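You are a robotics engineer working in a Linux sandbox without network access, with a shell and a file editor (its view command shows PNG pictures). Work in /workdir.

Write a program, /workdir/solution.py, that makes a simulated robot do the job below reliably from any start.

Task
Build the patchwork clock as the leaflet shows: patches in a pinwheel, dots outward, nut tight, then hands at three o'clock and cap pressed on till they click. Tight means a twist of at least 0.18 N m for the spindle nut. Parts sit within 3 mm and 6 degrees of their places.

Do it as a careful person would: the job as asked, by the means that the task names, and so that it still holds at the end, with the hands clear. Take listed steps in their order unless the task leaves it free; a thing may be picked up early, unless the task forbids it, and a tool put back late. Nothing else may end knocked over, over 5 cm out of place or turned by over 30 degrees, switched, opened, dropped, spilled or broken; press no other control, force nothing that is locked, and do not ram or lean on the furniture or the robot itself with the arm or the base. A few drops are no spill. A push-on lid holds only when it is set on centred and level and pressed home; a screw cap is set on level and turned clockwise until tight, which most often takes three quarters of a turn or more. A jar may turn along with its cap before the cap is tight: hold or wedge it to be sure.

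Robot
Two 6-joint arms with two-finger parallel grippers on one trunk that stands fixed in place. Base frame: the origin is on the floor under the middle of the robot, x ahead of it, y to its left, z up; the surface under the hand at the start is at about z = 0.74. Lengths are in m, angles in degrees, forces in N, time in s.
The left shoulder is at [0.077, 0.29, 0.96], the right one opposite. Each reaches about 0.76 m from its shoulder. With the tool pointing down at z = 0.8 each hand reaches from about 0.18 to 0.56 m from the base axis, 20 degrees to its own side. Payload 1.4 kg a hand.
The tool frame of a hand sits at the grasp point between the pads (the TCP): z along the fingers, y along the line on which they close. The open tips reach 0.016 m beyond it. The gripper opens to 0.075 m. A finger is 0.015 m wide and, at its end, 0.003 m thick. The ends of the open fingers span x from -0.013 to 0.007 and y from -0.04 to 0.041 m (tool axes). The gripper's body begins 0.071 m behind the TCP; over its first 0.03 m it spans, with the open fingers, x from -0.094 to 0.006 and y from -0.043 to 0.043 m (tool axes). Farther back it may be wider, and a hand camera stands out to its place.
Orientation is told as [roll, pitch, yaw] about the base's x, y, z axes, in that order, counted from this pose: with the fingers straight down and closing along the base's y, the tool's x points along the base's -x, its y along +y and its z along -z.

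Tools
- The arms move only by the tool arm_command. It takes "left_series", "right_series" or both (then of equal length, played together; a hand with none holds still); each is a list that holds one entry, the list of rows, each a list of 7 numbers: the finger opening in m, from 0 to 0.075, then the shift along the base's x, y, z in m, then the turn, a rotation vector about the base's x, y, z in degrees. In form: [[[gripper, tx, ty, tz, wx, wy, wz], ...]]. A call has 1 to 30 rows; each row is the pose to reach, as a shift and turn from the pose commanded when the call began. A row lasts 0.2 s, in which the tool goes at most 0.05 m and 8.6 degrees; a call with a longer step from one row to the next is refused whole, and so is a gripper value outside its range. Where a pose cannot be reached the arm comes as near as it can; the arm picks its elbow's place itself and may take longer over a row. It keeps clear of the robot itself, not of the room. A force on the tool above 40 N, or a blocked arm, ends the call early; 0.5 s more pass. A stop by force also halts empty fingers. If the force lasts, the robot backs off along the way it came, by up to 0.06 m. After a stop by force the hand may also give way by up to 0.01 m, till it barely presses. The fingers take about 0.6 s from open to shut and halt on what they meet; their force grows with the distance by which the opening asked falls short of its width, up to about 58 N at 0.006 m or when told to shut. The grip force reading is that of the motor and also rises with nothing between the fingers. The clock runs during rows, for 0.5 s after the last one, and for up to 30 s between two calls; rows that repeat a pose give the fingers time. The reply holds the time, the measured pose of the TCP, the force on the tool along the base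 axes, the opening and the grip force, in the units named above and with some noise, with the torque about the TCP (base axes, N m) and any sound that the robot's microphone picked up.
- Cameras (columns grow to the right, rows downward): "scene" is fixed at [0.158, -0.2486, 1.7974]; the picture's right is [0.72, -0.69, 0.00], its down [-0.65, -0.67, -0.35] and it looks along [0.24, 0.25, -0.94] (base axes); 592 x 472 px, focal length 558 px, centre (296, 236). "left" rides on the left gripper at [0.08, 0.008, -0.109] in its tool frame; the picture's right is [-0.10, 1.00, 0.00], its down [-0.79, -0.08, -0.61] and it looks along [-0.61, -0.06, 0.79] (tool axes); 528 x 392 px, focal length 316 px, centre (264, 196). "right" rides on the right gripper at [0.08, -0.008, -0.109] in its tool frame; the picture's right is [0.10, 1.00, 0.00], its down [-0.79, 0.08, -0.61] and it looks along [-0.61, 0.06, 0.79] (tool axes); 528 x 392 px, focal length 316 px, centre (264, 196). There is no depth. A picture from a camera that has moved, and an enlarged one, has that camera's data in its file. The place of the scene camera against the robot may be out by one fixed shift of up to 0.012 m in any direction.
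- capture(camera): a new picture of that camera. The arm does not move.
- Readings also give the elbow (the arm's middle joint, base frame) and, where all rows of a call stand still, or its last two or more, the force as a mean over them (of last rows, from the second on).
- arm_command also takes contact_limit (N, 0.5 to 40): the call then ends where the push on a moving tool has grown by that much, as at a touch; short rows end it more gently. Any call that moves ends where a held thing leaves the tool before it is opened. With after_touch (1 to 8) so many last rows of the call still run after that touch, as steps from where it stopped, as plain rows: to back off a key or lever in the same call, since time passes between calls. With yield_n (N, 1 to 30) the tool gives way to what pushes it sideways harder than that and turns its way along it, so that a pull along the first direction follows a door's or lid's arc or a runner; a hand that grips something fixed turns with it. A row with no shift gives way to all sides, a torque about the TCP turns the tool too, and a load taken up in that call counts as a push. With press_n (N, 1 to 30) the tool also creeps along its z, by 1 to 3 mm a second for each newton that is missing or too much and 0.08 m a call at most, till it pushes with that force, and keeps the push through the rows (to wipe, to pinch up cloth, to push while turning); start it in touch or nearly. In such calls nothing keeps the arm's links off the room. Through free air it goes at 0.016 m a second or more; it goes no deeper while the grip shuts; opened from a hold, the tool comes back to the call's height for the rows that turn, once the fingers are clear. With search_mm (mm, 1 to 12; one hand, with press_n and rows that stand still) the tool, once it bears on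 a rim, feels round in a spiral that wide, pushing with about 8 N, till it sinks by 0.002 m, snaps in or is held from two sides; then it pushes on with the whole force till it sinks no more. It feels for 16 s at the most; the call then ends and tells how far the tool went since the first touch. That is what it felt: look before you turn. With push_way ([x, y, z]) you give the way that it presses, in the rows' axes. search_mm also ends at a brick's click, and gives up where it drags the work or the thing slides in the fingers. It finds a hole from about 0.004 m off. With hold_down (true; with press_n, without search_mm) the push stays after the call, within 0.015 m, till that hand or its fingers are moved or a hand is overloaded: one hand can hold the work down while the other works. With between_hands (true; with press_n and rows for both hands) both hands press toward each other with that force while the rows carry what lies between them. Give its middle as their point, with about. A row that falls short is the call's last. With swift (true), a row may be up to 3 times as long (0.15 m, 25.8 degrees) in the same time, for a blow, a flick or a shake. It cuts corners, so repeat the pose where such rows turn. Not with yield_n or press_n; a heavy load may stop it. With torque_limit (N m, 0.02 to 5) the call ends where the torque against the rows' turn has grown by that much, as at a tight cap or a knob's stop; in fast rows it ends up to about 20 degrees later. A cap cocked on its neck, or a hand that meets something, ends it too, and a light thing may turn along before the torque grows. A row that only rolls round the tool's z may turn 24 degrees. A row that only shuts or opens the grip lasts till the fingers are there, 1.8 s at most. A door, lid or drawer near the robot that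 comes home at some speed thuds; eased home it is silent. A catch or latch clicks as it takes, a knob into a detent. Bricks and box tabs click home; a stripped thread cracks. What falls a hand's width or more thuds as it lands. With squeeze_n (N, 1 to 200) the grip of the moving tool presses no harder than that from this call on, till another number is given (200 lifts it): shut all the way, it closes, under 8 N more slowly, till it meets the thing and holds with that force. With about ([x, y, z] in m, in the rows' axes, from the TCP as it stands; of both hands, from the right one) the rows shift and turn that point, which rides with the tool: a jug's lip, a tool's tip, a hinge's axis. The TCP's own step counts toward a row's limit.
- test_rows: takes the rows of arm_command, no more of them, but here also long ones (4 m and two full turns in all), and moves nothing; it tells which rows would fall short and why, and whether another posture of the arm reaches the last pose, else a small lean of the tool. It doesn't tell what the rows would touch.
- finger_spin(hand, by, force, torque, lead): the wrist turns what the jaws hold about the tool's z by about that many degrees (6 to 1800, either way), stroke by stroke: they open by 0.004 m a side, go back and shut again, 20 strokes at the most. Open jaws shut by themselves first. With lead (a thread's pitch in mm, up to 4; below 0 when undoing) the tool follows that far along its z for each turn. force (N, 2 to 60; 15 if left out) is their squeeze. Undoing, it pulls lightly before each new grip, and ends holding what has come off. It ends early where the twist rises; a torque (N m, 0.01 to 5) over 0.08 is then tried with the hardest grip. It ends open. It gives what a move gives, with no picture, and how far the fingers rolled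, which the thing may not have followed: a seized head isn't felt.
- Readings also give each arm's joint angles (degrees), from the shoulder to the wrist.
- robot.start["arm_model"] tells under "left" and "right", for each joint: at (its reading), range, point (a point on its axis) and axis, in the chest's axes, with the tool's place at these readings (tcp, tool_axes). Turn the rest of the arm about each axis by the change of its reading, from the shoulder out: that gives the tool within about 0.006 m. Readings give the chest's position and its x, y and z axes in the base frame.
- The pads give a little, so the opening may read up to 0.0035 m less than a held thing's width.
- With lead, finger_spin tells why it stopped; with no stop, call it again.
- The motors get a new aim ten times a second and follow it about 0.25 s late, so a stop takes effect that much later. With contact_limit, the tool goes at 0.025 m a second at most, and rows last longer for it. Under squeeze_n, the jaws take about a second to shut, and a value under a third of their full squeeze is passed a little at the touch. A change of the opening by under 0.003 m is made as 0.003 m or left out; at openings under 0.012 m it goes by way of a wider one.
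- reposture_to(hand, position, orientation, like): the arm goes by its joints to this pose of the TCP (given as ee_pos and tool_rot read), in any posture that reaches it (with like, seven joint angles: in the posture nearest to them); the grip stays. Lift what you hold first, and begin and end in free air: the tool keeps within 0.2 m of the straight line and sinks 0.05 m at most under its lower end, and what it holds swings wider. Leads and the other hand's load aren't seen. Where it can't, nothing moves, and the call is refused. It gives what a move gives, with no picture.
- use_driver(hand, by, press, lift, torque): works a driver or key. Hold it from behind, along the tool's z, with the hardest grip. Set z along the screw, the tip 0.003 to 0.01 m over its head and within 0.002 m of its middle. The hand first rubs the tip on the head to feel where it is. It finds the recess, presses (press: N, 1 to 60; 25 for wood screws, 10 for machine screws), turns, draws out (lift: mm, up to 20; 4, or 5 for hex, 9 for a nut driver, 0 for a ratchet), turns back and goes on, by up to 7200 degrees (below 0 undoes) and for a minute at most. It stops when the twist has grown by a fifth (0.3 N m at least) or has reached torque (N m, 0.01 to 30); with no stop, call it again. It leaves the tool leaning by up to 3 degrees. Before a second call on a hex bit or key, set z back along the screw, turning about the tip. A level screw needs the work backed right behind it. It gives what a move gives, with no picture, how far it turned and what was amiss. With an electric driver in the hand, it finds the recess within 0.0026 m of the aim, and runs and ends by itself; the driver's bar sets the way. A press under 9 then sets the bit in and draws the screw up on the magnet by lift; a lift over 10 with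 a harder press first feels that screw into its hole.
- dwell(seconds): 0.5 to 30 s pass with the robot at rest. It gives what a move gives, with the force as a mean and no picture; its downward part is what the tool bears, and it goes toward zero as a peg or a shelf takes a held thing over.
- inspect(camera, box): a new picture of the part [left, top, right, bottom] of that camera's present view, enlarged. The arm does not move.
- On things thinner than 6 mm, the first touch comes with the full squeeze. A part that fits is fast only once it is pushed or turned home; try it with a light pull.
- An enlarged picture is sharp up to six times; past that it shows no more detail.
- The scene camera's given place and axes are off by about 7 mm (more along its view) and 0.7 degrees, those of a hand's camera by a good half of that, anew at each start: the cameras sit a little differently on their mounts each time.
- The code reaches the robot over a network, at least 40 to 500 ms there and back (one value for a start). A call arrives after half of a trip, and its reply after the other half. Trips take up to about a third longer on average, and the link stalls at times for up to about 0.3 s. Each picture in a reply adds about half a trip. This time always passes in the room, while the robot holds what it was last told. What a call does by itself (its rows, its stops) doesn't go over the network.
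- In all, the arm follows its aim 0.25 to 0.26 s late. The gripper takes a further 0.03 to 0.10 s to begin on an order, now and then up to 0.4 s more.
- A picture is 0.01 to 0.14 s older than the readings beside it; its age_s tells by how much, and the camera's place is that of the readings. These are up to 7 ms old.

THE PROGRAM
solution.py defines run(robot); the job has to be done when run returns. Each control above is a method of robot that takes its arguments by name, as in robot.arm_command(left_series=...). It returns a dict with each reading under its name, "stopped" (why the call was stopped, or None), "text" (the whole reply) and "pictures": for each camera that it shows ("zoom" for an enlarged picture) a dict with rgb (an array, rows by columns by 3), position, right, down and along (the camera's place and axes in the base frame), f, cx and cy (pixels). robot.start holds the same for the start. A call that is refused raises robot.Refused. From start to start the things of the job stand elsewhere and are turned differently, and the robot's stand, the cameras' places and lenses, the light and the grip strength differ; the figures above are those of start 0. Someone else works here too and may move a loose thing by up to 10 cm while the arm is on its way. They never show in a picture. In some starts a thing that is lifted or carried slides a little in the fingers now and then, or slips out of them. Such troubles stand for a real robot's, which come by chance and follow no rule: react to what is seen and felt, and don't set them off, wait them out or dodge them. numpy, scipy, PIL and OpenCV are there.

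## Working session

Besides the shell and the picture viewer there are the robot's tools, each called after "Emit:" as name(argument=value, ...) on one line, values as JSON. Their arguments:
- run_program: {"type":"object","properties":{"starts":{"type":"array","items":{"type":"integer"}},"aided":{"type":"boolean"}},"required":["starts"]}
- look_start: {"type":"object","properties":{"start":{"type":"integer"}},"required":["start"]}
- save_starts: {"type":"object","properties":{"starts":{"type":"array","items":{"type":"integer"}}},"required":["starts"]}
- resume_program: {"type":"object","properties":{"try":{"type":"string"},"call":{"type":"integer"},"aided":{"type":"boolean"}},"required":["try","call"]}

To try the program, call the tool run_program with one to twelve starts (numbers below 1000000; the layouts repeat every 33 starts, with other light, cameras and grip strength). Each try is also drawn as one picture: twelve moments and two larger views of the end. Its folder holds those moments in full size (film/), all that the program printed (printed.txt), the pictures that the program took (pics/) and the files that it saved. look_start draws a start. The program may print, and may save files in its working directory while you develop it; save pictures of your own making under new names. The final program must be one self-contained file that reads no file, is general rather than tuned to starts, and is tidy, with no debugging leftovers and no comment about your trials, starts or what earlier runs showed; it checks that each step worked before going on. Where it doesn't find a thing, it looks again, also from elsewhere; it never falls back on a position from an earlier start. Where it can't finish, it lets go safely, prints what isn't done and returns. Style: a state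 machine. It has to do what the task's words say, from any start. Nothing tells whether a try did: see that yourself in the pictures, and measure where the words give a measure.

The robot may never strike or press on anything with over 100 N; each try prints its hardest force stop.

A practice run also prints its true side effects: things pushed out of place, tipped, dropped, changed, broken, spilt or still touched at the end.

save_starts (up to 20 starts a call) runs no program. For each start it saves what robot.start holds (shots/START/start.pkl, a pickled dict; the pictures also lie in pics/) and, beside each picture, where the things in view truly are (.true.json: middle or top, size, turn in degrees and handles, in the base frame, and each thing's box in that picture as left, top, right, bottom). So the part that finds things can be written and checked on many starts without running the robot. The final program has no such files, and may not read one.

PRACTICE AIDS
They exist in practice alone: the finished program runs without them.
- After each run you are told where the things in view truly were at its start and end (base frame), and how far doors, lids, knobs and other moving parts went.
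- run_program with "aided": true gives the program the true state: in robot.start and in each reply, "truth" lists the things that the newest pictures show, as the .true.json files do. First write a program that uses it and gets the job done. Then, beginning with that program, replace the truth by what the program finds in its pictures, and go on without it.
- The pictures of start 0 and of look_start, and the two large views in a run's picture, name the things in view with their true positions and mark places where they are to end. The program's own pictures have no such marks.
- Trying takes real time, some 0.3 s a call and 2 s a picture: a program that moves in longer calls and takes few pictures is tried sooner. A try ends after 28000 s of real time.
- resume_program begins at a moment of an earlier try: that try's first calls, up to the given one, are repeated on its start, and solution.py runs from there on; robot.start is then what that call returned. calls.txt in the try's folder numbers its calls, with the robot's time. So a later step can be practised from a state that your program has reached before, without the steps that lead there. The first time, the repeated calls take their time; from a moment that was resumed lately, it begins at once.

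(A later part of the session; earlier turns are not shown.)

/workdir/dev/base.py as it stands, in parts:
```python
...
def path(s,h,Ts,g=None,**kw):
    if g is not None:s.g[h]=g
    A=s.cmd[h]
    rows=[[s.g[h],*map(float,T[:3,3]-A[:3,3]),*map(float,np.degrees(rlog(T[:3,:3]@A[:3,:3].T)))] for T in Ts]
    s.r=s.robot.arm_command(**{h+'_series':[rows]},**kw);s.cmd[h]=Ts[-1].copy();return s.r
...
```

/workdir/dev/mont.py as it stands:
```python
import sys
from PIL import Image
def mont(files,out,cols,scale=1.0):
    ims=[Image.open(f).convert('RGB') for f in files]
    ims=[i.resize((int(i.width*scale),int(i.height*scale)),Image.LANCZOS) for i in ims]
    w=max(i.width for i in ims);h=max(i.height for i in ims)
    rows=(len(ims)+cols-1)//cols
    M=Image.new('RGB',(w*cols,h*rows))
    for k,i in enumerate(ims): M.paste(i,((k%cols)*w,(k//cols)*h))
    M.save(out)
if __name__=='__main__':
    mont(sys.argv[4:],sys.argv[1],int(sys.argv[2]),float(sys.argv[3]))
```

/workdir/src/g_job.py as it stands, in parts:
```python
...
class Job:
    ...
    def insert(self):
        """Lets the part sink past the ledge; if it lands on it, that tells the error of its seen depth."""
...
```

Emit:
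run_program(starts=[0,1,2,3,4,5,7,8,24,9,13,18], aided=true)

```text
start 0: the program ran to its end; ended at 1044 s after 1072 calls; force stops 0; side effects: clock nut is still touched; picture: runs/027_start0/film.png
truly, at the start (base frame, m): clock board middle [0.452, 0.096, 0.782], turned -92.0 degrees; clock patch middle [0.357, 0.254, 0.756], turned 99.0 degrees; clock patch middle [0.391, 0.432, 0.755], turned 138.0 degrees; clock patch middle [0.544, 0.248, 0.758], turned 166.0 degrees; clock patch middle [0.52, 0.409, 0.758], turned -87.0 degrees; hour strip middle [0.575, -0.072, 0.753], turned -134.0 degrees; hour strip middle [0.478, -0.238, 0.753], turned -103.0 degrees; hour strip middle [0.55, -0.158, 0.753], turned -90.0 degrees; hour strip middle [0.576, -0.215, 0.753], turned 174.0 degrees; centre square middle [0.49, -0.089, 0.755], turned -135.0 degrees; spindle nut middle [0.46, -0.13, 0.75], turned 180.0 degrees; hour hand middle [0.381, -0.059, 0.757], turned 158.0 degrees; minute hand middle [0.347, -0.19, 0.752], turned 90.0 degrees; spindle cap middle [0.496, -0.173, 0.752], turned 54.0 degrees; patch board middle [0.464, 0.317, 0.743], turned -90.0 degrees; clock parts board middle [0.48, -0.13, 0.746], turned -90.0 degrees
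truly, at the end (base frame, m): clock board middle [0.451, 0.096, 0.782], turned -91.0 degrees; clock patch middle [0.481, 0.136, 0.776], turned -91.0 degrees; clock patch middle [0.479, 0.056, 0.776], turned 179.0 degrees; clock patch middle [0.398, 0.057, 0.776], turned 89.0 degrees; clock patch middle [0.4, 0.138, 0.776], turned -1.0 degrees; hour strip middle [0.439, 0.056, 0.771], turned 179.0 degrees; hour strip middle [0.399, 0.098, 0.771], turned 89.0 degrees; hour strip middle [0.48, 0.096, 0.771], turned -91.0 degrees; hour strip middle [0.441, 0.137, 0.771], turned -1.0 degrees; centre square middle [0.44, 0.097, 0.779], turned 175.0 degrees; spindle nut middle [0.44, 0.097, 0.802], turned -116.0 degrees; hour hand middle [0.381, -0.059, 0.757], turned 158.0 degrees; minute hand middle [0.347, -0.19, 0.752], turned 90.0 degrees; spindle cap middle [0.496, -0.173, 0.752], turned 54.0 degrees; clock parts board middle [0.48, -0.13, 0.746], turned -90.0 degrees; patch board middle [0.464, 0.317, 0.743], turned -90.0 degrees
While in state 'align': the clock is not where it was
While in state 'pick': the left arm was stopped: stopped in row 6 (left hand): the held thing left the tool; the commanded pose is now the measured one
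While in state 'align': the nut does not come into line with its seat

start 1: the program ran to its end; ended at 1089 s after 909 calls; force stops 0; side effects: clock nut is still touched; picture: runs/027_start1/film.png
truly, at the start (base frame, m): clock board middle [0.443, -0.009, 0.782], turned -89.0 degrees; clock patch middle [0.357, 0.148, 0.756], turned 98.0 degrees; clock patch middle [0.36, 0.234, 0.757], turned -36.0 degrees; clock patch middle [0.574, 0.178, 0.756], turned -179.0 degrees; clock patch middle [0.576, 0.283, 0.756], turned 41.0 degrees; hour strip middle [0.562, -0.136, 0.753], turned -87.0 degrees; hour strip middle [0.55, -0.202, 0.753], turned -90.0 degrees; hour strip middle [0.558, -0.284, 0.753], turned 58.0 degrees; hour strip middle [0.476, -0.258, 0.753], turned -86.0 degrees; centre square middle [0.423, -0.128, 0.755], turned 49.0 degrees; spindle nut middle [0.458, -0.204, 0.75], turned 125.0 degrees; hour hand middle [0.381, -0.182, 0.757], turned 166.0 degrees; minute hand middle [0.28, -0.267, 0.744], turned -141.0 degrees; clock parts board middle [0.48, -0.23, 0.746], turned -90.0 degrees; patch board middle [0.465, 0.215, 0.743], turned -90.0 degrees
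truly, at the end (base frame, m): clock board middle [0.443, -0.01, 0.782], turned -90.0 degrees; clock patch middle [0.471, 0.031, 0.776], turned -90.0 degrees; clock patch middle [0.472, -0.05, 0.776], turned -179.0 degrees; clock patch middle [0.391, -0.051, 0.776], turned -90.0 degrees; clock patch middle [0.39, 0.03, 0.776], turned 1.0 degrees; hour strip middle [0.471, -0.01, 0.771], turned -90.0 degrees; hour strip middle [0.43, 0.031, 0.771], turned 1.0 degrees; hour strip middle [0.39, -0.01, 0.771], turned 91.0 degrees; hour strip middle [0.431, -0.051, 0.771], turned -179.0 degrees; centre square middle [0.431, -0.011, 0.779], turned 3.0 degrees; spindle nut middle [0.431, -0.01, 0.801], turned 159.0 degrees; hour hand middle [0.381, -0.182, 0.757], turned 166.0 degrees; minute hand middle [0.28, -0.267, 0.744], turned -141.0 degrees; spindle cap middle [0.499, -0.336, 0.752], turned -34.0 degrees; clock parts board middle [0.48, -0.23, 0.746], turned -90.0 degrees; patch board middle [0.465, 0.215, 0.743], turned -90.0 degrees
While in state 'plan': there is no way to take the strip 2

start 2: the program ran to its end; ended at 1111 s after 826 calls; force stops 0; side effects: clock nut is still touched; picture: runs/027_start2/film.png
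truly, at the start (base frame, m): clock board middle [0.457, 0.05, 0.782], turned -90.0 degrees; clock patch middle [0.378, 0.178, 0.758], turned 12.0 degrees; clock patch middle [0.386, 0.313, 0.758], turned -45.0 degrees; clock patch middle [0.556, 0.25, 0.758], turned -147.0 degrees; clock patch middle [0.496, 0.343, 0.758], turned -60.0 degrees; hour strip middle [0.534, -0.095, 0.753], turned 0.0 degrees; hour strip middle [0.55, -0.152, 0.753], turned -90.0 degrees; hour strip middle [0.55, -0.208, 0.753], turned -90.0 degrees; hour strip middle [0.584, -0.28, 0.753], turned 19.0 degrees; centre square middle [0.478, -0.106, 0.755], turned 73.0 degrees; spindle nut middle [0.46, -0.18, 0.75], turned 180.0 degrees; hour hand middle [0.419, -0.124, 0.75], turned -87.0 degrees; minute hand middle [0.231, -0.169, 0.744], turned -3.0 degrees; spindle cap middle [0.435, -0.266, 0.752], turned -72.0 degrees; patch board middle [0.465, 0.265, 0.743], turned -90.0 degrees; clock parts board middle [0.48, -0.18, 0.746], turned -90.0 degrees
truly, at the end (base frame, m): clock board middle [0.456, 0.048, 0.782], turned -92.0 degrees; clock patch middle [0.487, 0.088, 0.776], turned -92.0 degrees; clock patch middle [0.484, 0.007, 0.776], turned 178.0 degrees; clock patch middle [0.403, 0.01, 0.776], turned 88.0 degrees; clock patch middle [0.406, 0.091, 0.776], turned -2.0 degrees; hour strip middle [0.404, 0.05, 0.771], turned 88.0 degrees; hour strip middle [0.446, 0.089, 0.771], turned -2.0 degrees; hour strip middle [0.485, 0.047, 0.771], turned -92.0 degrees; hour strip middle [0.443, 0.008, 0.771], turned 178.0 degrees; centre square middle [0.444, 0.049, 0.779], turned 89.0 degrees; spindle nut middle [0.444, 0.049, 0.792], turned 149.0 degrees; hour hand middle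 [0.419, -0.124, 0.75], turned -87.0 degrees; minute hand middle [0.231, -0.169, 0.744], turned -3.0 degrees; spindle cap middle [0.435, -0.266, 0.752], turned -72.0 degrees; patch board middle [0.465, 0.265, 0.743], turned -90.0 degrees; clock parts board middle [0.48, -0.18, 0.746], turned -90.0 degrees

start 3: the program ran to its end; ended at 1214 s after 812 calls; force stops 0; side effects: clock nut is still touched; picture: runs/027_start3/film.png
truly, at the start (base frame, m): clock board middle [0.504, 0.044, 0.782], turned -99.0 degrees; clock patch middle [0.415, 0.215, 0.758], turned 0.0 degrees; clock patch middle [0.415, 0.315, 0.758], turned -90.0 degrees; clock patch middle [0.561, 0.211, 0.758], turned -113.0 degrees; clock patch middle [0.496, 0.34, 0.758], turned -106.0 degrees; hour strip middle [0.566, -0.09, 0.753], turned 48.0 degrees; hour strip middle [0.55, -0.152, 0.753], turned -90.0 degrees; hour strip middle [0.55, -0.208, 0.753], turned -90.0 degrees; hour strip middle [0.576, -0.257, 0.753], turned -97.0 degrees; centre square middle [0.475, -0.134, 0.755], turned -40.0 degrees; spindle nut middle [0.46, -0.18, 0.75], turned 180.0 degrees; hour hand middle [0.416, -0.108, 0.754], turned 45.0 degrees; minute hand middle [0.355, -0.235, 0.745], turned 93.0 degrees; spindle cap middle [0.46, -0.25, 0.752], turned 180.0 degrees; clock parts board middle [0.48, -0.18, 0.746], turned -90.0 degrees; patch board middle [0.465, 0.265, 0.743], turned -90.0 degrees
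truly, at the end (base frame, m): clock board middle [0.502, 0.044, 0.782], turned -99.0 degrees; clock patch middle [0.537, 0.08, 0.776], turned -99.0 degrees; clock patch middle [0.524, 0.0, 0.776], turned 171.0 degrees; clock patch middle [0.444, 0.013, 0.776], turned 81.0 degrees; clock patch middle [0.456, 0.092, 0.776], turned -9.0 degrees; hour strip middle [0.484, 0.006, 0.771], turned 171.0 degrees; hour strip middle [0.45, 0.052, 0.771], turned 81.0 degrees; hour strip middle [0.53, 0.04, 0.771], turned -99.0 degrees; hour strip middle [0.496, 0.086, 0.771], turned -9.0 degrees; centre square middle [0.49, 0.046, 0.779], turned -9.0 degrees; spindle nut middle [0.49, 0.046, 0.801], turned -98.0 degrees; spindle cap middle [0.46, -0.25, 0.752], turned 180.0 degrees; patch board middle [0.465, 0.265, 0.743], turned -90.0 degrees; clock parts board middle [0.48, -0.18, 0.746], turned -90.0 degrees; clock leaflet middle [0.776, -0.055, 0.873], turned -82.0 degrees
While in state 'plan': there is no way to take the strip 3

start 4: the program ran to its end; ended at 1041 s after 1033 calls; force stops 0; side effects: clock nut is still touched; picture: runs/027_start4/film.png
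truly, at the start (base frame, m): clock board middle [0.506, 0.156, 0.782], turned -90.0 degrees; clock patch middle [0.422, 0.314, 0.758], turned -28.0 degrees; clock patch middle [0.423, 0.448, 0.758], turned -69.0 degrees; clock patch middle [0.605, 0.317, 0.758], turned 49.0 degrees; clock patch middle [0.625, 0.43, 0.756], turned 113.0 degrees; hour strip middle [0.497, -0.083, 0.753], turned -109.0 degrees; hour strip middle [0.592, -0.057, 0.753], turned -93.0 degrees; hour strip middle [0.589, -0.113, 0.753], turned -93.0 degrees; hour strip middle [0.608, -0.177, 0.753], turned 149.0 degrees; centre square middle [0.483, 0.006, 0.755], turned -124.0 degrees; spindle nut middle [0.534, -0.131, 0.75], turned -6.0 degrees; hour hand middle [0.432, 0.008, 0.757], turned 92.0 degrees; minute hand middle [0.431, -0.144, 0.758], turned 94.0 degrees; spindle cap middle [0.497, -0.15, 0.752], turned 177.0 degrees; patch board middle [0.515, 0.365, 0.743], turned -90.0 degrees; clock parts board middle [0.521, -0.081, 0.746], turned -93.0 degrees
truly, at the end (base frame, m): clock board middle [0.505, 0.156, 0.782], turned -90.0 degrees; clock patch middle [0.534, 0.196, 0.776], turned -90.0 degrees; clock patch middle [0.534, 0.115, 0.776], turned 180.0 degrees; clock patch middle [0.452, 0.116, 0.776], turned 90.0 degrees; clock patch middle [0.452, 0.197, 0.776], turned 0.0 degrees; hour strip middle [0.533, 0.156, 0.771], turned -90.0 degrees; hour strip middle [0.493, 0.197, 0.771], turned 0.0 degrees; hour strip middle [0.452, 0.156, 0.771], turned 91.0 degrees; hour strip middle [0.493, 0.116, 0.771], turned 179.0 degrees; centre square middle [0.494, 0.156, 0.779], turned 88.0 degrees; spindle nut middle [0.532, -0.131, 0.767], turned -6.0 degrees; hour hand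 middle [0.432, 0.008, 0.757], turned 92.0 degrees; minute hand middle [0.431, -0.144, 0.758], turned 94.0 degrees; spindle cap middle [0.497, -0.15, 0.752], turned 177.0 degrees; clock parts board middle [0.521, -0.081, 0.746], turned -93.0 degrees; patch board middle [0.515, 0.365, 0.743], turned -90.0 degrees
While in state 'insert': the blue patch does not go in
While in state 'insert': the blue patch does not go in

start 5: the program ran to its end; ended at 1126 s after 1002 calls; force stops 0; side effects: clock nut is still touched; picture: runs/027_start5/film.png
truly, at the start (base frame, m): clock board middle [0.497, 0.107, 0.782], turned -92.0 degrees; clock patch middle [0.473, 0.285, 0.758], turned -32.0 degrees; clock patch middle [0.485, 0.433, 0.752], turned -106.0 degrees; clock patch middle [0.643, 0.269, 0.752], turned 165.0 degrees; clock patch middle [0.562, 0.3, 0.758], turned -173.0 degrees; hour strip middle [0.6, -0.046, 0.753], turned -90.0 degrees; hour strip middle [0.497, -0.068, 0.753], turned 131.0 degrees; hour strip middle [0.635, -0.175, 0.753], turned 156.0 degrees; hour strip middle [0.58, -0.237, 0.753], turned -83.0 degrees; centre square middle [0.478, -0.174, 0.755], turned -88.0 degrees; spindle nut middle [0.544, -0.125, 0.75], turned 27.0 degrees; hour hand middle [0.408, -0.089, 0.748], turned -87.0 degrees; minute hand middle [0.398, -0.174, 0.748], turned -154.0 degrees; spindle cap middle [0.51, -0.2, 0.752], turned 180.0 degrees; patch board middle [0.515, 0.315, 0.743], turned -90.0 degrees
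truly, at the end (base frame, m): clock board middle [0.496, 0.109, 0.782], turned -92.0 degrees; clock patch middle [0.525, 0.148, 0.776], turned -92.0 degrees; clock patch middle [0.523, 0.067, 0.776], turned 178.0 degrees; clock patch middle [0.442, 0.069, 0.776], turned 89.0 degrees; clock patch middle [0.444, 0.15, 0.776], turned -1.0 degrees; hour strip middle [0.443, 0.11, 0.771], turned 89.0 degrees; hour strip middle [0.483, 0.068, 0.771], turned 178.0 degrees; hour strip middle [0.524, 0.108, 0.771], turned -92.0 degrees; hour strip middle [0.485, 0.149, 0.771], turned -1.0 degrees; centre square middle [0.484, 0.108, 0.779], turned -1.0 degrees; spindle nut middle [0.484, 0.109, 0.801], turned 126.0 degrees; hour hand middle [0.408, -0.089, 0.748], turned -87.0 degrees; minute hand middle [0.398, -0.173, 0.748], turned -154.0 degrees; spindle cap middle [0.51, -0.2, 0.752], turned 180.0 degrees; patch board middle [0.514, 0.315, 0.743], turned -90.0 degrees; clock parts board middle [0.53, -0.13, 0.746], turned -90.0 degrees
While in state 'pick': the right arm does not get to where it should
While in state 'pick': the left arm does not get to where it should

start 7: the program ran to its end; ended at 1259 s after 964 calls; force stops 0; side effects: clock nut is still touched; picture: runs/027_start7/film.png
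truly, at the start (base frame, m): clock board middle [0.49, 0.052, 0.782], turned -82.0 degrees; clock patch middle [0.456, 0.204, 0.758], turned -132.0 degrees; clock patch middle [0.43, 0.304, 0.758], turned -27.0 degrees; clock patch middle [0.645, 0.223, 0.752], turned -48.0 degrees; clock patch middle [0.633, 0.309, 0.752], turned 86.0 degrees; hour strip middle [0.629, -0.086, 0.753], turned -59.0 degrees; hour strip middle [0.6, -0.152, 0.753], turned -90.0 degrees; hour strip middle [0.6, -0.208, 0.753], turned -90.0 degrees; hour strip middle [0.584, -0.29, 0.753], turned 20.0 degrees; centre square middle [0.49, -0.283, 0.755], turned -165.0 degrees; spindle nut middle [0.49, -0.199, 0.75], turned -17.0 degrees; hour hand middle [0.449, -0.158, 0.757], turned -176.0 degrees; minute hand middle [0.44, -0.207, 0.759], turned 68.0 degrees; spindle cap middle [0.53, -0.244, 0.752], turned 18.0 degrees; patch board middle [0.515, 0.265, 0.743], turned -90.0 degrees; clock parts board middle [0.53, -0.18, 0.746], turned -90.0 degrees
truly, at the end (base frame, m): clock board middle [0.489, 0.053, 0.782], turned -82.0 degrees; clock patch middle [0.511, 0.097, 0.776], turned -82.0 degrees; clock patch middle [0.523, 0.016, 0.776], turned -173.0 degrees; clock patch middle [0.442, 0.005, 0.776], turned 98.0 degrees; clock patch middle [0.431, 0.086, 0.776], turned 8.0 degrees; hour strip middle [0.517, 0.056, 0.771], turned -82.0 degrees; hour strip middle [0.437, 0.046, 0.771], turned 98.0 degrees; hour strip middle [0.471, 0.091, 0.771], turned 8.0 degrees; hour strip middle [0.482, 0.011, 0.771], turned -172.0 degrees; centre square middle [0.477, 0.051, 0.779], turned -172.0 degrees; spindle nut middle [0.477, 0.051, 0.801], turned -28.0 degrees; hour hand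 middle [0.449, -0.158, 0.757], turned -176.0 degrees; minute hand middle [0.44, -0.207, 0.759], turned 68.0 degrees; spindle cap middle [0.53, -0.244, 0.752], turned 18.0 degrees; patch board middle [0.506, 0.264, 0.743], turned -89.0 degrees; clock parts board middle [0.53, -0.18, 0.746], turned -90.0 degrees

start 8: the program ran to its end; ended at 1328 s after 1011 calls; force stops 0; side effects: clock nut is still touched; picture: runs/027_start8/film.png
truly, at the start (base frame, m): clock board middle [0.45, 0.156, 0.782], turned -93.0 degrees; clock patch middle [0.369, 0.337, 0.758], turned 115.0 degrees; clock patch middle [0.353, 0.47, 0.755], turned -80.0 degrees; clock patch middle [0.584, 0.356, 0.752], turned -7.0 degrees; clock patch middle [0.548, 0.453, 0.758], turned 80.0 degrees; hour strip middle [0.355, 0.04, 0.748], turned 124.0 degrees; hour strip middle [0.55, -0.052, 0.753], turned -90.0 degrees; hour strip middle [0.578, 0.023, 0.753], turned -19.0 degrees; hour strip middle [0.536, -0.185, 0.753], turned 145.0 degrees; centre square middle [0.495, 0.025, 0.755], turned 88.0 degrees; spindle nut middle [0.439, -0.071, 0.75], turned 147.0 degrees; hour hand middle [0.361, -0.022, 0.753], turned 163.0 degrees; minute hand middle [0.399, -0.121, 0.757], turned -98.0 degrees; spindle cap middle [0.46, -0.15, 0.752], turned 180.0 degrees; clock parts board middle [0.48, -0.08, 0.746], turned -90.0 degrees; patch board middle [0.465, 0.365, 0.743], turned -90.0 degrees
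truly, at the end (base frame, m): clock board middle [0.449, 0.157, 0.782], turned -93.0 degrees; clock patch middle [0.48, 0.195, 0.776], turned -93.0 degrees; clock patch middle [0.476, 0.114, 0.776], turned -93.0 degrees; clock patch middle [0.395, 0.119, 0.776], turned 87.0 degrees; clock patch middle [0.4, 0.2, 0.776], turned -3.0 degrees; hour strip middle [0.44, 0.198, 0.771], turned -3.0 degrees; hour strip middle [0.397, 0.16, 0.771], turned 86.0 degrees; hour strip middle [0.435, 0.117, 0.771], turned 177.0 degrees; hour strip middle [0.478, 0.155, 0.771], turned -93.0 degrees; centre square middle [0.438, 0.157, 0.779], turned 84.0 degrees; spindle nut middle [0.437, 0.157, 0.801], turned 140.0 degrees; minute hand middle [0.399, -0.121, 0.757], turned -98.0 degrees; spindle cap middle [0.46, -0.15, 0.752], turned 180.0 degrees; patch board middle [0.463, 0.365, 0.743], turned -90.0 degrees; clock parts board middle [0.48, -0.08, 0.746], turned -90.0 degrees; clock leaflet middle [0.773, 0.147, 0.873], turned -78.0 degrees
While in state 'bring': the left arm was stopped: stopped in row 18 (left hand): the held thing left the tool; the commanded pose is now the measured one
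While in state 'pick': the right arm does not get to where it should
While in state 'pick': the right arm does not get to where it should
While in state 'pick': the right arm does not get to where it should
While in state 'pick': the left arm was stopped: stopped in row 6 (left hand): the held thing left the tool; the commanded pose is now the measured one

start 24: the program ran to its end; ended at 1110 s after 1085 calls; force stops 0; side effects: none; picture: runs/027_start24/film.png
truly, at the start (base frame, m): clock board middle [0.544, 0.046, 0.782], turned -89.0 degrees; clock patch middle [0.452, 0.197, 0.758], turned -128.0 degrees; clock patch middle [0.478, 0.439, 0.752], turned 162.0 degrees; clock patch middle [0.625, 0.311, 0.756], turned 164.0 degrees; clock patch middle [0.536, 0.337, 0.758], turned -16.0 degrees; hour strip middle [0.593, -0.086, 0.753], turned 157.0 degrees; hour strip middle [0.6, -0.152, 0.753], turned -90.0 degrees; hour strip middle [0.6, -0.208, 0.753], turned -90.0 degrees; hour strip middle [0.559, -0.283, 0.753], turned 167.0 degrees; centre square middle [0.481, -0.09, 0.755], turned 73.0 degrees; spindle nut middle [0.518, -0.144, 0.75], turned 174.0 degrees; hour hand middle [0.435, -0.114, 0.757], turned -90.0 degrees; minute hand middle [0.467, -0.21, 0.75], turned 2.0 degrees; spindle cap middle [0.51, -0.25, 0.752], turned 180.0 degrees; patch board middle [0.515, 0.265, 0.743], turned -90.0 degrees; clock parts board middle [0.53, -0.18, 0.746], turned -90.0 degrees
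truly, at the end (base frame, m): clock board middle [0.536, 0.05, 0.782], turned -91.0 degrees; clock patch middle [0.452, 0.197, 0.758], turned -128.0 degrees; clock patch middle [0.478, 0.439, 0.752], turned 162.0 degrees; clock patch middle [0.625, 0.311, 0.756], turned 164.0 degrees; clock patch middle [0.536, 0.337, 0.758], turned -16.0 degrees; hour strip middle [0.593, -0.086, 0.753], turned 157.0 degrees; hour strip middle [0.6, -0.152, 0.753], turned -90.0 degrees; hour strip middle [0.599, -0.208, 0.753], turned -90.0 degrees; hour strip middle [0.558, -0.283, 0.753], turned 167.0 degrees; centre square middle [0.524, 0.051, 0.779], turned 69.0 degrees; spindle nut middle [0.524, 0.05, 0.792], turned 170.0 degrees; hour hand middle [0.524, 0.032, 0.803], turned -92.0 degrees; minute hand middle [0.554, 0.05, 0.813], turned -91.0 degrees; spindle cap middle [0.524, 0.05, 0.825], turned 161.0 degrees; patch board middle [0.515, 0.265, 0.743], turned -90.0 degrees; clock parts board middle [0.53, -0.18, 0.746], turned -90.0 degrees
While in state 'align': the nut does not come into line with its seat
While in state 'regrip': the left arm does not get to where it should
While in state 'regrip': the left arm does not get to where it should

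start 9: the program ran to its end; ended at 939 s after 755 calls; force stops 0; side effects: none; picture: runs/027_start9/film.png
truly, at the start (base frame, m): clock board middle [0.479, 0.061, 0.782], turned -87.0 degrees; clock patch middle [0.415, 0.215, 0.758], turned 0.0 degrees; clock patch middle [0.404, 0.394, 0.752], turned -71.0 degrees; clock patch middle [0.571, 0.204, 0.757], turned -58.0 degrees; clock patch middle [0.546, 0.36, 0.758], turned -29.0 degrees; hour strip middle [0.55, -0.096, 0.753], turned -90.0 degrees; hour strip middle [0.55, -0.152, 0.753], turned -90.0 degrees; hour strip middle [0.421, -0.244, 0.753], turned -10.0 degrees; hour strip middle [0.585, -0.275, 0.753], turned 179.0 degrees; centre square middle [0.46, -0.11, 0.755], turned -90.0 degrees; spindle nut middle [0.462, -0.154, 0.75], turned 83.0 degrees; hour hand middle [0.415, -0.07, 0.752], turned -93.0 degrees; minute hand middle [0.276, -0.186, 0.744], turned 58.0 degrees; spindle cap middle [0.487, -0.23, 0.752], turned -133.0 degrees; patch board middle [0.465, 0.265, 0.743], turned -90.0 degrees; clock parts board middle [0.48, -0.18, 0.746], turned -90.0 degrees
truly, at the end (base frame, m): clock board middle [0.481, 0.061, 0.782], turned -87.0 degrees; clock patch middle [0.415, 0.215, 0.758], turned 0.0 degrees; clock patch middle [0.404, 0.394, 0.752], turned -71.0 degrees; clock patch middle [0.571, 0.204, 0.757], turned -58.0 degrees; clock patch middle [0.546, 0.36, 0.758], turned -29.0 degrees; hour strip middle [0.55, -0.096, 0.753], turned -90.0 degrees; hour strip middle [0.55, -0.152, 0.753], turned -90.0 degrees; hour strip middle [0.421, -0.244, 0.753], turned -10.0 degrees; hour strip middle [0.585, -0.275, 0.753], turned 179.0 degrees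; centre square middle [0.469, 0.061, 0.779], turned 91.0 degrees; spindle nut middle [0.469, 0.06, 0.792], turned 63.0 degrees; hour hand middle [0.471, 0.042, 0.803], turned -86.0 degrees; minute hand middle [0.499, 0.062, 0.813], turned -87.0 degrees; spindle cap middle [0.469, 0.06, 0.825], turned -57.0 degrees; patch board middle [0.465, 0.265, 0.743], turned -90.0 degrees; clock parts board middle [0.48, -0.18, 0.746], turned -90.0 degrees
While in state 'align': the nut does not come into line with its seat
Not done: strip 1, strip 2, strip 3, strip 4, red patch, teal patch, yellow patch, blue patch.

start 13: the program ran to its end; ended at 894 s after 815 calls; force stops 0; side effects: none; picture: runs/027_start13/film.png
truly, at the start (base frame, m): clock board middle [0.441, 0.057, 0.782], turned -88.0 degrees; clock patch middle [0.416, 0.195, 0.758], turned 171.0 degrees; clock patch middle [0.384, 0.371, 0.757], turned 23.0 degrees; clock patch middle [0.538, 0.247, 0.758], turned 175.0 degrees; clock patch middle [0.577, 0.358, 0.755], turned 94.0 degrees; hour strip middle [0.548, -0.102, 0.753], turned -86.0 degrees; hour strip middle [0.545, -0.165, 0.753], turned -61.0 degrees; hour strip middle [0.556, -0.214, 0.753], turned -86.0 degrees; hour strip middle [0.56, -0.27, 0.753], turned -86.0 degrees; centre square middle [0.47, -0.093, 0.755], turned 126.0 degrees; spindle nut middle [0.48, -0.182, 0.75], turned 46.0 degrees; hour hand middle [0.358, -0.111, 0.75], turned -121.0 degrees; minute hand middle [0.401, -0.231, 0.758], turned 103.0 degrees; spindle cap middle [0.492, -0.28, 0.752], turned -119.0 degrees; patch board middle [0.465, 0.265, 0.743], turned -90.0 degrees; clock parts board middle [0.484, -0.191, 0.746], turned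 -86.0 degrees
truly, at the end (base frame, m): clock board middle [0.441, 0.056, 0.782], turned -87.0 degrees; clock patch middle [0.416, 0.195, 0.758], turned 171.0 degrees; clock patch middle [0.384, 0.371, 0.757], turned 23.0 degrees; clock patch middle [0.538, 0.247, 0.758], turned 175.0 degrees; clock patch middle [0.577, 0.358, 0.755], turned 94.0 degrees; hour strip middle [0.548, -0.102, 0.753], turned -86.0 degrees; hour strip middle [0.545, -0.166, 0.753], turned -61.0 degrees; hour strip middle [0.556, -0.214, 0.753], turned -86.0 degrees; hour strip middle [0.56, -0.27, 0.753], turned -86.0 degrees; centre square middle [0.429, 0.055, 0.779], turned 94.0 degrees; spindle nut middle [0.429, 0.055, 0.792], turned 65.0 degrees; hour hand middle [0.43, 0.037, 0.803], turned -86.0 degrees; minute hand middle [0.459, 0.057, 0.813], turned -87.0 degrees; spindle cap middle [0.429, 0.055, 0.825], turned -80.0 degrees; patch board middle [0.465, 0.265, 0.743], turned -90.0 degrees; clock parts board middle [0.484, -0.191, 0.746], turned -86.0 degrees
Not done: strip 1, strip 2, strip 3, strip 4, red patch, teal patch, yellow patch, blue patch.

start 18: the program ran to its end; ended at 918 s after 659 calls; force stops 0; side effects: none; picture: runs/027_start18/film.png
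truly, at the start (base frame, m): clock board middle [0.457, 0.107, 0.782], turned 89.0 degrees; clock patch middle [0.415, 0.257, 0.758], turned -10.0 degrees; clock patch middle [0.393, 0.36, 0.758], turned -87.0 degrees; clock patch middle [0.527, 0.284, 0.758], turned -104.0 degrees; clock patch middle [0.608, 0.397, 0.752], turned 126.0 degrees; hour strip middle [0.527, -0.037, 0.753], turned -163.0 degrees; hour strip middle [0.551, -0.102, 0.753], turned -91.0 degrees; hour strip middle [0.55, -0.158, 0.753], turned -91.0 degrees; hour strip middle [0.505, -0.23, 0.753], turned 10.0 degrees; centre square middle [0.426, -0.234, 0.755], turned 64.0 degrees; spindle nut middle [0.479, -0.146, 0.75], turned 82.0 degrees; hour hand middle [0.393, -0.023, 0.76], turned 175.0 degrees; minute hand middle [0.321, -0.168, 0.744], turned 12.0 degrees; spindle cap middle [0.459, -0.198, 0.752], turned 179.0 degrees; patch board middle [0.445, 0.313, 0.743], turned -87.0 degrees; clock parts board middle [0.48, -0.128, 0.746], turned -91.0 degrees
truly, at the end (base frame, m): clock board middle [0.459, 0.108, 0.782], turned 88.0 degrees; clock patch middle [0.415, 0.257, 0.758], turned -10.0 degrees; clock patch middle [0.393, 0.36, 0.758], turned -87.0 degrees; clock patch middle [0.527, 0.284, 0.758], turned -104.0 degrees; clock patch middle [0.608, 0.397, 0.752], turned 126.0 degrees; hour strip middle [0.527, -0.037, 0.753], turned -163.0 degrees; hour strip middle [0.551, -0.102, 0.753], turned -91.0 degrees; hour strip middle [0.55, -0.158, 0.753], turned -91.0 degrees; hour strip middle [0.505, -0.23, 0.753], turned 10.0 degrees; spindle nut middle [0.471, 0.108, 0.792], turned -177.0 degrees; hour hand middle [0.471, 0.126, 0.804], turned 89.0 degrees; minute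 hand middle [0.321, -0.168, 0.744], turned 12.0 degrees; spindle cap middle [0.459, -0.198, 0.752], turned 179.0 degrees; clock leaflet middle [0.766, 0.074, 0.873], turned -92.0 degrees; patch board middle [0.445, 0.313, 0.743], turned -87.0 degrees; clock parts board middle [0.48, -0.128, 0.746], turned -91.0 degrees
While in state 'align': the hour hand has turned in the fingers
While in state 'plan': there is no way to take the hour hand
While in state 'plan': there is no way to take the hour hand
While in state 'plan': there is no way to take the hour hand
While in state 'plan': there is no way to take the hour hand
While in state 'plan': there is no way to take the hour hand
```

```bash
cd /workdir && cat > dev/st.py <<'E'
import sys,glob,re,collections
tot=collections.Counter();cnt=collections.Counter()
for d in sorted(glob.glob(f'/workdir/runs/{sys.argv[1]}_*')):
    L=open(d+'/trace.txt').read().split('\n');part='-';last=None;per=collections.OrderedDict();tr=[]
    for l in L:
        m=re.match(r'\[(\d+)\] (STATE|PART|END|TROUBLE) (.*)',l)
        if not m: continue
        n=int(m[1])
        if m[2]=='PART': part=m[3].rsplit(' ',1)[0];continue
        if m[2]=='TROUBLE': tr.append(f'{n}:{last[1]}');continue
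        if last:
            k=part if last[1]!='release' else last[2]
            per.setdefault(last[2],[last[0],0])[1]+=n-last[0];kind=last[2].split()[0] if 'strip' in last[2] else last[2].split()[-1];tot[kind,last[1]]+=n-last[0]
        last=(n,m[3].split()[0],part)
    for p in per: cnt[p.split()[0] if 'strip' in p else p.split()[-1]]+=1
    print(d.split('_')[-1][5:],' '.join(f"{(p[:2]+p[-1]) if 'strip' in p else p[:3]}@{a}+{c}" for p,(a,c) in per.items()),'|',' '.join(tr))
for k in cnt: print(k,cnt[k],{s:round(v/cnt[k]) for (kk,s),v in tot.items() if kk==k and v>cnt[k]/2})
E
python3 dev/st.py 027
```

```text
0 -@0+71 cen@71+112 st1@183+86 st2@269+75 st3@344+79 st4@423+99 red@522+53 tea@575+49 yel@624+73 blu@697+80 nut@777+295 | 647:align 720:pick 1072:align
1 -@0+64 cen@64+84 st1@148+52 st2@200+74 st3@274+56 st4@330+48 red@378+85 tea@463+79 yel@542+99 blu@641+72 nut@713+196 | 212:plan
13 -@0+81 cen@81+71 nut@152+415 hou@567+99 min@666+84 cap@750+65 | 
18 -@0+77 cen@77+85 nut@162+386 hou@548+111 | 581:align 622:plan 639:plan 643:plan 656:plan 659:plan
2 -@0+72 cen@72+83 st1@155+47 st2@202+63 st3@265+51 st4@316+89 red@405+49 tea@454+45 yel@499+51 blu@550+43 nut@593+233 | 
24 -@0+67 cen@67+84 nut@151+668 hou@819+67 min@886+138 cap@1024+61 | 427:align 509:regrip 777:regrip
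3 -@0+77 cen@77+68 st1@145+88 st2@233+74 st3@307+101 st4@408+95 red@503+51 tea@554+35 yel@589+58 blu@647+53 nut@700+112 | 307:plan
4 -@0+86 cen@86+88 st1@174+88 st2@262+75 st3@337+47 st4@384+98 red@482+54 tea@536+49 yel@585+43 blu@628+374 nut@1002+31 | 908:insert 941:insert
5 -@0+92 cen@92+89 st1@181+69 st2@250+44 st3@294+67 st4@361+127 red@488+44 tea@532+45 yel@577+176 blu@753+62 nut@815+187 | 403:pick 616:pick
7 -@0+67 cen@67+64 st1@131+97 st2@228+132 st3@360+88 st4@448+59 red@507+38 tea@545+35 yel@580+85 blu@665+99 nut@764+200 | 
8 -@0+68 cen@68+79 st1@147+76 st2@223+100 st3@323+99 st4@422+236 red@658+49 tea@707+45 yel@752+83 blu@835+70 nut@905+106 | 338:bring 468:pick 527:pick 562:pick 923:pick
9 -@0+73 cen@73+106 nut@179+316 hou@495+87 min@582+105 cap@687+68 | 338:align
- 12 {'begin': 4, 'calibrate': 29, 'survey': 42}
square 12 {'approach': 5, 'pick': 22, 'bring': 4, 'align': 27, 'insert': 13, 'lower': 6, 'release': 6, 'set_down': 1}
strip 32 {'approach': 6, 'pick': 36, 'set_down': 3, 'bring': 4, 'align': 17, 'insert': 5, 'lower': 2, 'release': 6, 'find': 3}
patch 32 {'plan': 1, 'approach': 3, 'pick': 23, 'bring': 5, 'align': 21, 'insert': 7, 'lower': 5, 'release': 6, 'set_down': 1}
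nut 12 {'approach': 5, 'pick': 20, 'bring': 4, 'align': 132, 'insert': 15, 'screw': 9, 'regrip': 70, 'tighten': 2, 'release': 3, 'set_down': 1, 'find': 1}
hand 7 {'approach': 4, 'pick': 23, 'bring': 4, 'align': 33, 'insert': 11, 'lower': 1, 'click': 4, 'release': 6, 'set_down': 1, 'find': 10}
cap 3 {'find': 1, 'approach': 3, 'pick': 18, 'bring': 4, 'align': 10, 'insert': 5, 'click': 4, 'release': 6, 'review': 12, 'finish': 1}
```

```bash
cd /workdir && python3 - <<'E'
import sys,glob;sys.path.insert(0,'dev')
from mont import mont
F=[]
for s in (1,8,2):
    k=int(sorted(glob.glob(f'runs/027_start{s}/keep/*blue*'))[-1].split('/')[-1][:4])
    G=[f for f in sorted(glob.glob(f'runs/027_start{s}/dbg/*_clock.jpg')) if int(f.split('/')[-1][:4])>k]
    F+=[G[0],G[-1]]
mont(F[::2]+F[1::2],'dev/m1.png',3,1.0)
E
```

```text
(no output)
```

View /workdir/dev/m1.png

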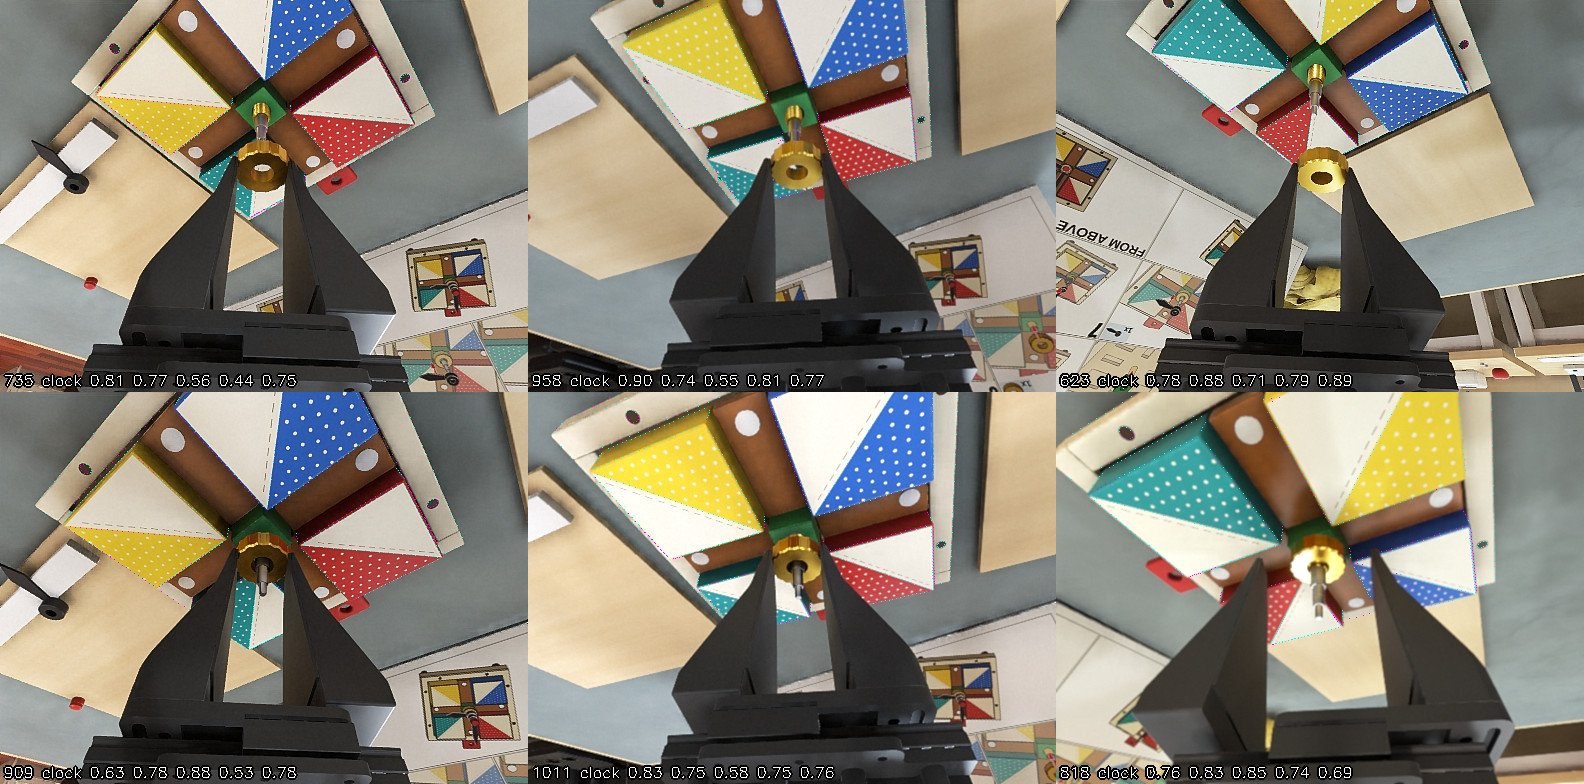

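```bash
cd /workdir && cat dev/tr; dev/tr 027_start1 730 830 "seat|held|insert|sank|STATE" 120 | head -60
```

```text
#!/bin/bash
# tr RUN from to [regex] [width]
awk -v a=$2 -v b=$3 '{n=substr($1,2)+0} n>=a && n<=b' /workdir/runs/$1/trace.txt | grep -E "${4:-.}" | sed -E 's/  +/ /g; s/\[ /[/g; s/ \]/]/g; s/ cpu .*//' | cut -c1-${5:-150}
[732] held 0.84 0.76 [-0.39 -0.21 0.44 1.11 -0.84 4.83] w 23.00
[732] STATE carry t 929.30
[732] seating right 0.12 open 41.14 [0. 0. 18.]
[732] STATE bring t 929.30
[734] held 0.82 0.76 [0.1 -0.01 -0.13 -0.1 0.1 0.01] w 23.00
[736] held 0.81 0.76 [0.06 -0. -0.07 0.1 0.14 -0.01] w 23.00
[736] STATE align t 933.50
[736] seat [0.85 -1.68 -51.58 -0.38 -0.46 0.] ledge 37.00 gap 14.58 aside 1.95 F [3.6 2.7 1.3]
[738] seat [-2.58 -1.56 -42.73 -0.47 0.31 -0.] ledge 37.00 gap 5.73 aside 2.16 F [-1.6 -0.3 0.3]
[740] held 0.81 0.75 [-0.04 -0.03 0.03 0.18 -0.06 -0.02] w 23.00
[741] seat [-3.53 1.47 -42.78 -0.25 0.12 -0.] ledge 37.00 gap 5.78 aside 3.43 F [-0.1 0.3 -0.5]
[743] seat [0.26 0.27 -43.17 -0.77 -0.84 -0.] ledge 37.00 gap 6.17 aside 1.23 F [1.3 1.7 -0.1]
[745] seat [-1.1 -2.94 -42.24 -0.22 0.18 -0.] ledge 37.00 gap 5.24 aside 2.49 F [-0.3 -0.8 -0.5]
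[747] seat [-0.05 -0.91 -42.13 0.23 -0.14 -0.] ledge 37.00 gap 5.13 aside 0.79 F [-0.4 -0.5 -0.8]
[749] seat [1.42 0.74 -35.26 0.96 -0.52 0.] ledge 21.00 gap 14.26 aside 2.51 F [-0.6 0.4 -1.3]
[751] seat [-0.01 -1.27 -25.49 -0.24 -0.23 -0.] ledge 21.00 gap 4.49 aside 1.08 F [1.8 0.4 1.4]
[753] seat [0.57 0. -21.72 0.09 -0.49 -0.] ledge 21.00 gap 0.72 aside 0.78 F [0.2 -0.7 -1.1]
[753] STATE insert t 952.00
[754] sank 1 2 [-0.04 0.39 0.05 -0.01 0.1 0.] [-0.98 -0.79 -3.29] [0.2 0.5 1.4]
[756] sank 0 5 [0.03 0.89 0.52 -1.08 -0.09 -0.09] [-0.3 -0.21 -9.34] [0.5 0.2 5.]
[758] held 0.77 0.66 [-0.06 0.02 0.13 -0.09 -0.05 0.01] w 23.00
[759] insert [0.72 -0.48 -10.23 0.38 -0.6 -0.] gap -10.77 depth 0.00 sight [0.47 -0.4 -0.79]
[759] STATE align t 958.90
[759] seat [0.72 -0.48 -10.23 0.38 -0.6 -0.] ledge 10.50 gap -0.27 aside 0.83 F [2.6 0.9 2.6]
[761] held 0.79 0.66 [0.03 0.03 -0. -0.11 0.17 0.01] w 23.00
[762] seat [0.7 -0.5 -10.27 0.16 -0.66 -0.] ledge 10.50 gap -0.23 aside 0.83 F [-0.5 0.2 0.2]
[764] held 0.78 0.65 [0.07 0.03 -0.12 -0.25 0.02 0.03] w 23.00
[765] seat [0.74 -0.56 -10.38 -0.04 -0.5 -0.] ledge 10.50 gap -0.12 aside 0.91 F [-2.1 -1.3 -0.5]
[767] held 0.77 0.65 [-0.06 -0.02 0.12 0.22 -0.06 -0.03] w 23.00
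[768] seat [0.7 -0.48 -10.26 0.14 -0.58 -0.] ledge 10.50 gap -0.24 aside 0.82 F [8.4 5. 2.6]
[770] held 0.77 0.65 [0.02 0.02 -0.07 -0.07 -0.09 0.01] w 23.00
[771] seat [0.72 -0.56 -10.3 0.14 -0.36 -0.] ledge 10.50 gap -0.20 aside 0.89 F [9.1 4.7 3.4]
[773] held 0.78 0.66 [-0.02 -0.02 0.06 0.04 0.13 -0.] w 23.00
[774] seat [0.69 -0.48 -10.28 0.03 -0.5 0.] ledge 10.50 gap -0.22 aside 0.82 F [3.2 1.6 1.9]
[776] held 0.76 0.65 [-0.07 0. 0.08 0.11 -0.2 -0.01] w 23.00
[777] seat [0.63 -0.44 -10.21 0.26 -0.44 0.] ledge 10.50 gap -0.29 aside 0.74 F [2.6 1.7 0.3]
[779] held 0.77 0.65 [0.24 0. -0.33 -0.3 0.4 0.04] w 23.00
[780] seat [0.72 -0.57 -10.31 -0.22 -0.5 -0.] ledge 10.50 gap -0.19 aside 0.90 F [1.6 1.3 0.3]
[782] held 0.79 0.65 [0.03 -0.02 -0.07 0.14 -0.17 -0.02] w 23.00
[783] seat [0.77 -0.6 -10.35 -0. -0.42 0.] ledge 10.50 gap -0.15 aside 0.96 F [8.4 6. 2.1]
[785] held 0.77 0.65 [-0.1 -0. 0.17 0.05 0.01 -0.01] w 23.00
[786] seat [0.68 -0.49 -10.24 -0.03 -0.46 0.] ledge 10.50 gap -0.26 aside 0.82 F [1. 1.4 -0.5]
[788] held 0.76 0.65 [0.09 -0. -0.17 -0.03 0.08 0.] w 23.00
[789] seat [0.77 -0.6 -10.37 -0.07 -0.48 0.] ledge 10.50 gap -0.13 aside 0.96 F [2.7 3.3 -0.3]
[791] held 0.77 0.65 [0.08 -0. -0.07 -0.07 0.18 0.01] w 23.00
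[792] seat [0.84 -0.61 -10.46 -0.3 -0.58 0.] ledge 10.50 gap -0.04 aside 1.03 F [0.2 1. 0.1]
[794] held 0.78 0.65 [-0.14 0.01 0.16 0.11 -0.23 -0.02] w 23.00
[795] seat [0.73 -0.52 -10.32 -0.04 -0.48 0.] ledge 10.50 gap -0.18 aside 0.88 F [4.9 4.3 -0.3]
[797] held 0.77 0.65 [0.06 -0.01 -0.1 -0.04 0.05 0.01] w 23.00
[798] seat [0.78 -0.56 -10.42 -0.12 -0.49 -0.] ledge 10.50 gap -0.08 aside 0.95 F [-0.7 -0.6 -1.8]
[800] held 0.78 0.66 [-0.05 -0.01 0.11 0.14 0.04 -0.02] w 23.00
[801] seat [0.74 -0.51 -10.31 -0.04 -0.61 -0.] ledge 10.50 gap -0.19 aside 0.88 F [0.9 0.3 -0.1]
[801] STATE insert t 993.80
[802] sank 1 2 [-0.05 0.12 0.01 0.01 0. 0.] [-0.12 -0.56 -1.01] [-1.8 -0.9 2.1]
[804] sank 0 5 [0.01 0.02 0.16 -0.04 -0.11 0.02] [-0.47 -0.73 -0.92] [-1.8 -0.5 5.3]
[806] held 0.76 0.65 [0.12 0.01 -0.2 -0.25 0.11 0.03] w 23.00
[807] insert [0.81 -0.64 -10.42 -0.27 -0.49 -0.] gap -0.08 depth 0.00 sight [0.48 -0.4 -0.78]
[807] STATE align t 1001.20
[807] seat [0.84 -0.66 -10.48 -0.27 -0.49 -0.] ledge 10.50 gap -0.02 aside 1.07 F [0.4 -0.3 2.6]
[809] held 0.77 0.65 [-0.16 -0.01 0.25 0.28 -0.32 -0.04] w 23.00
```

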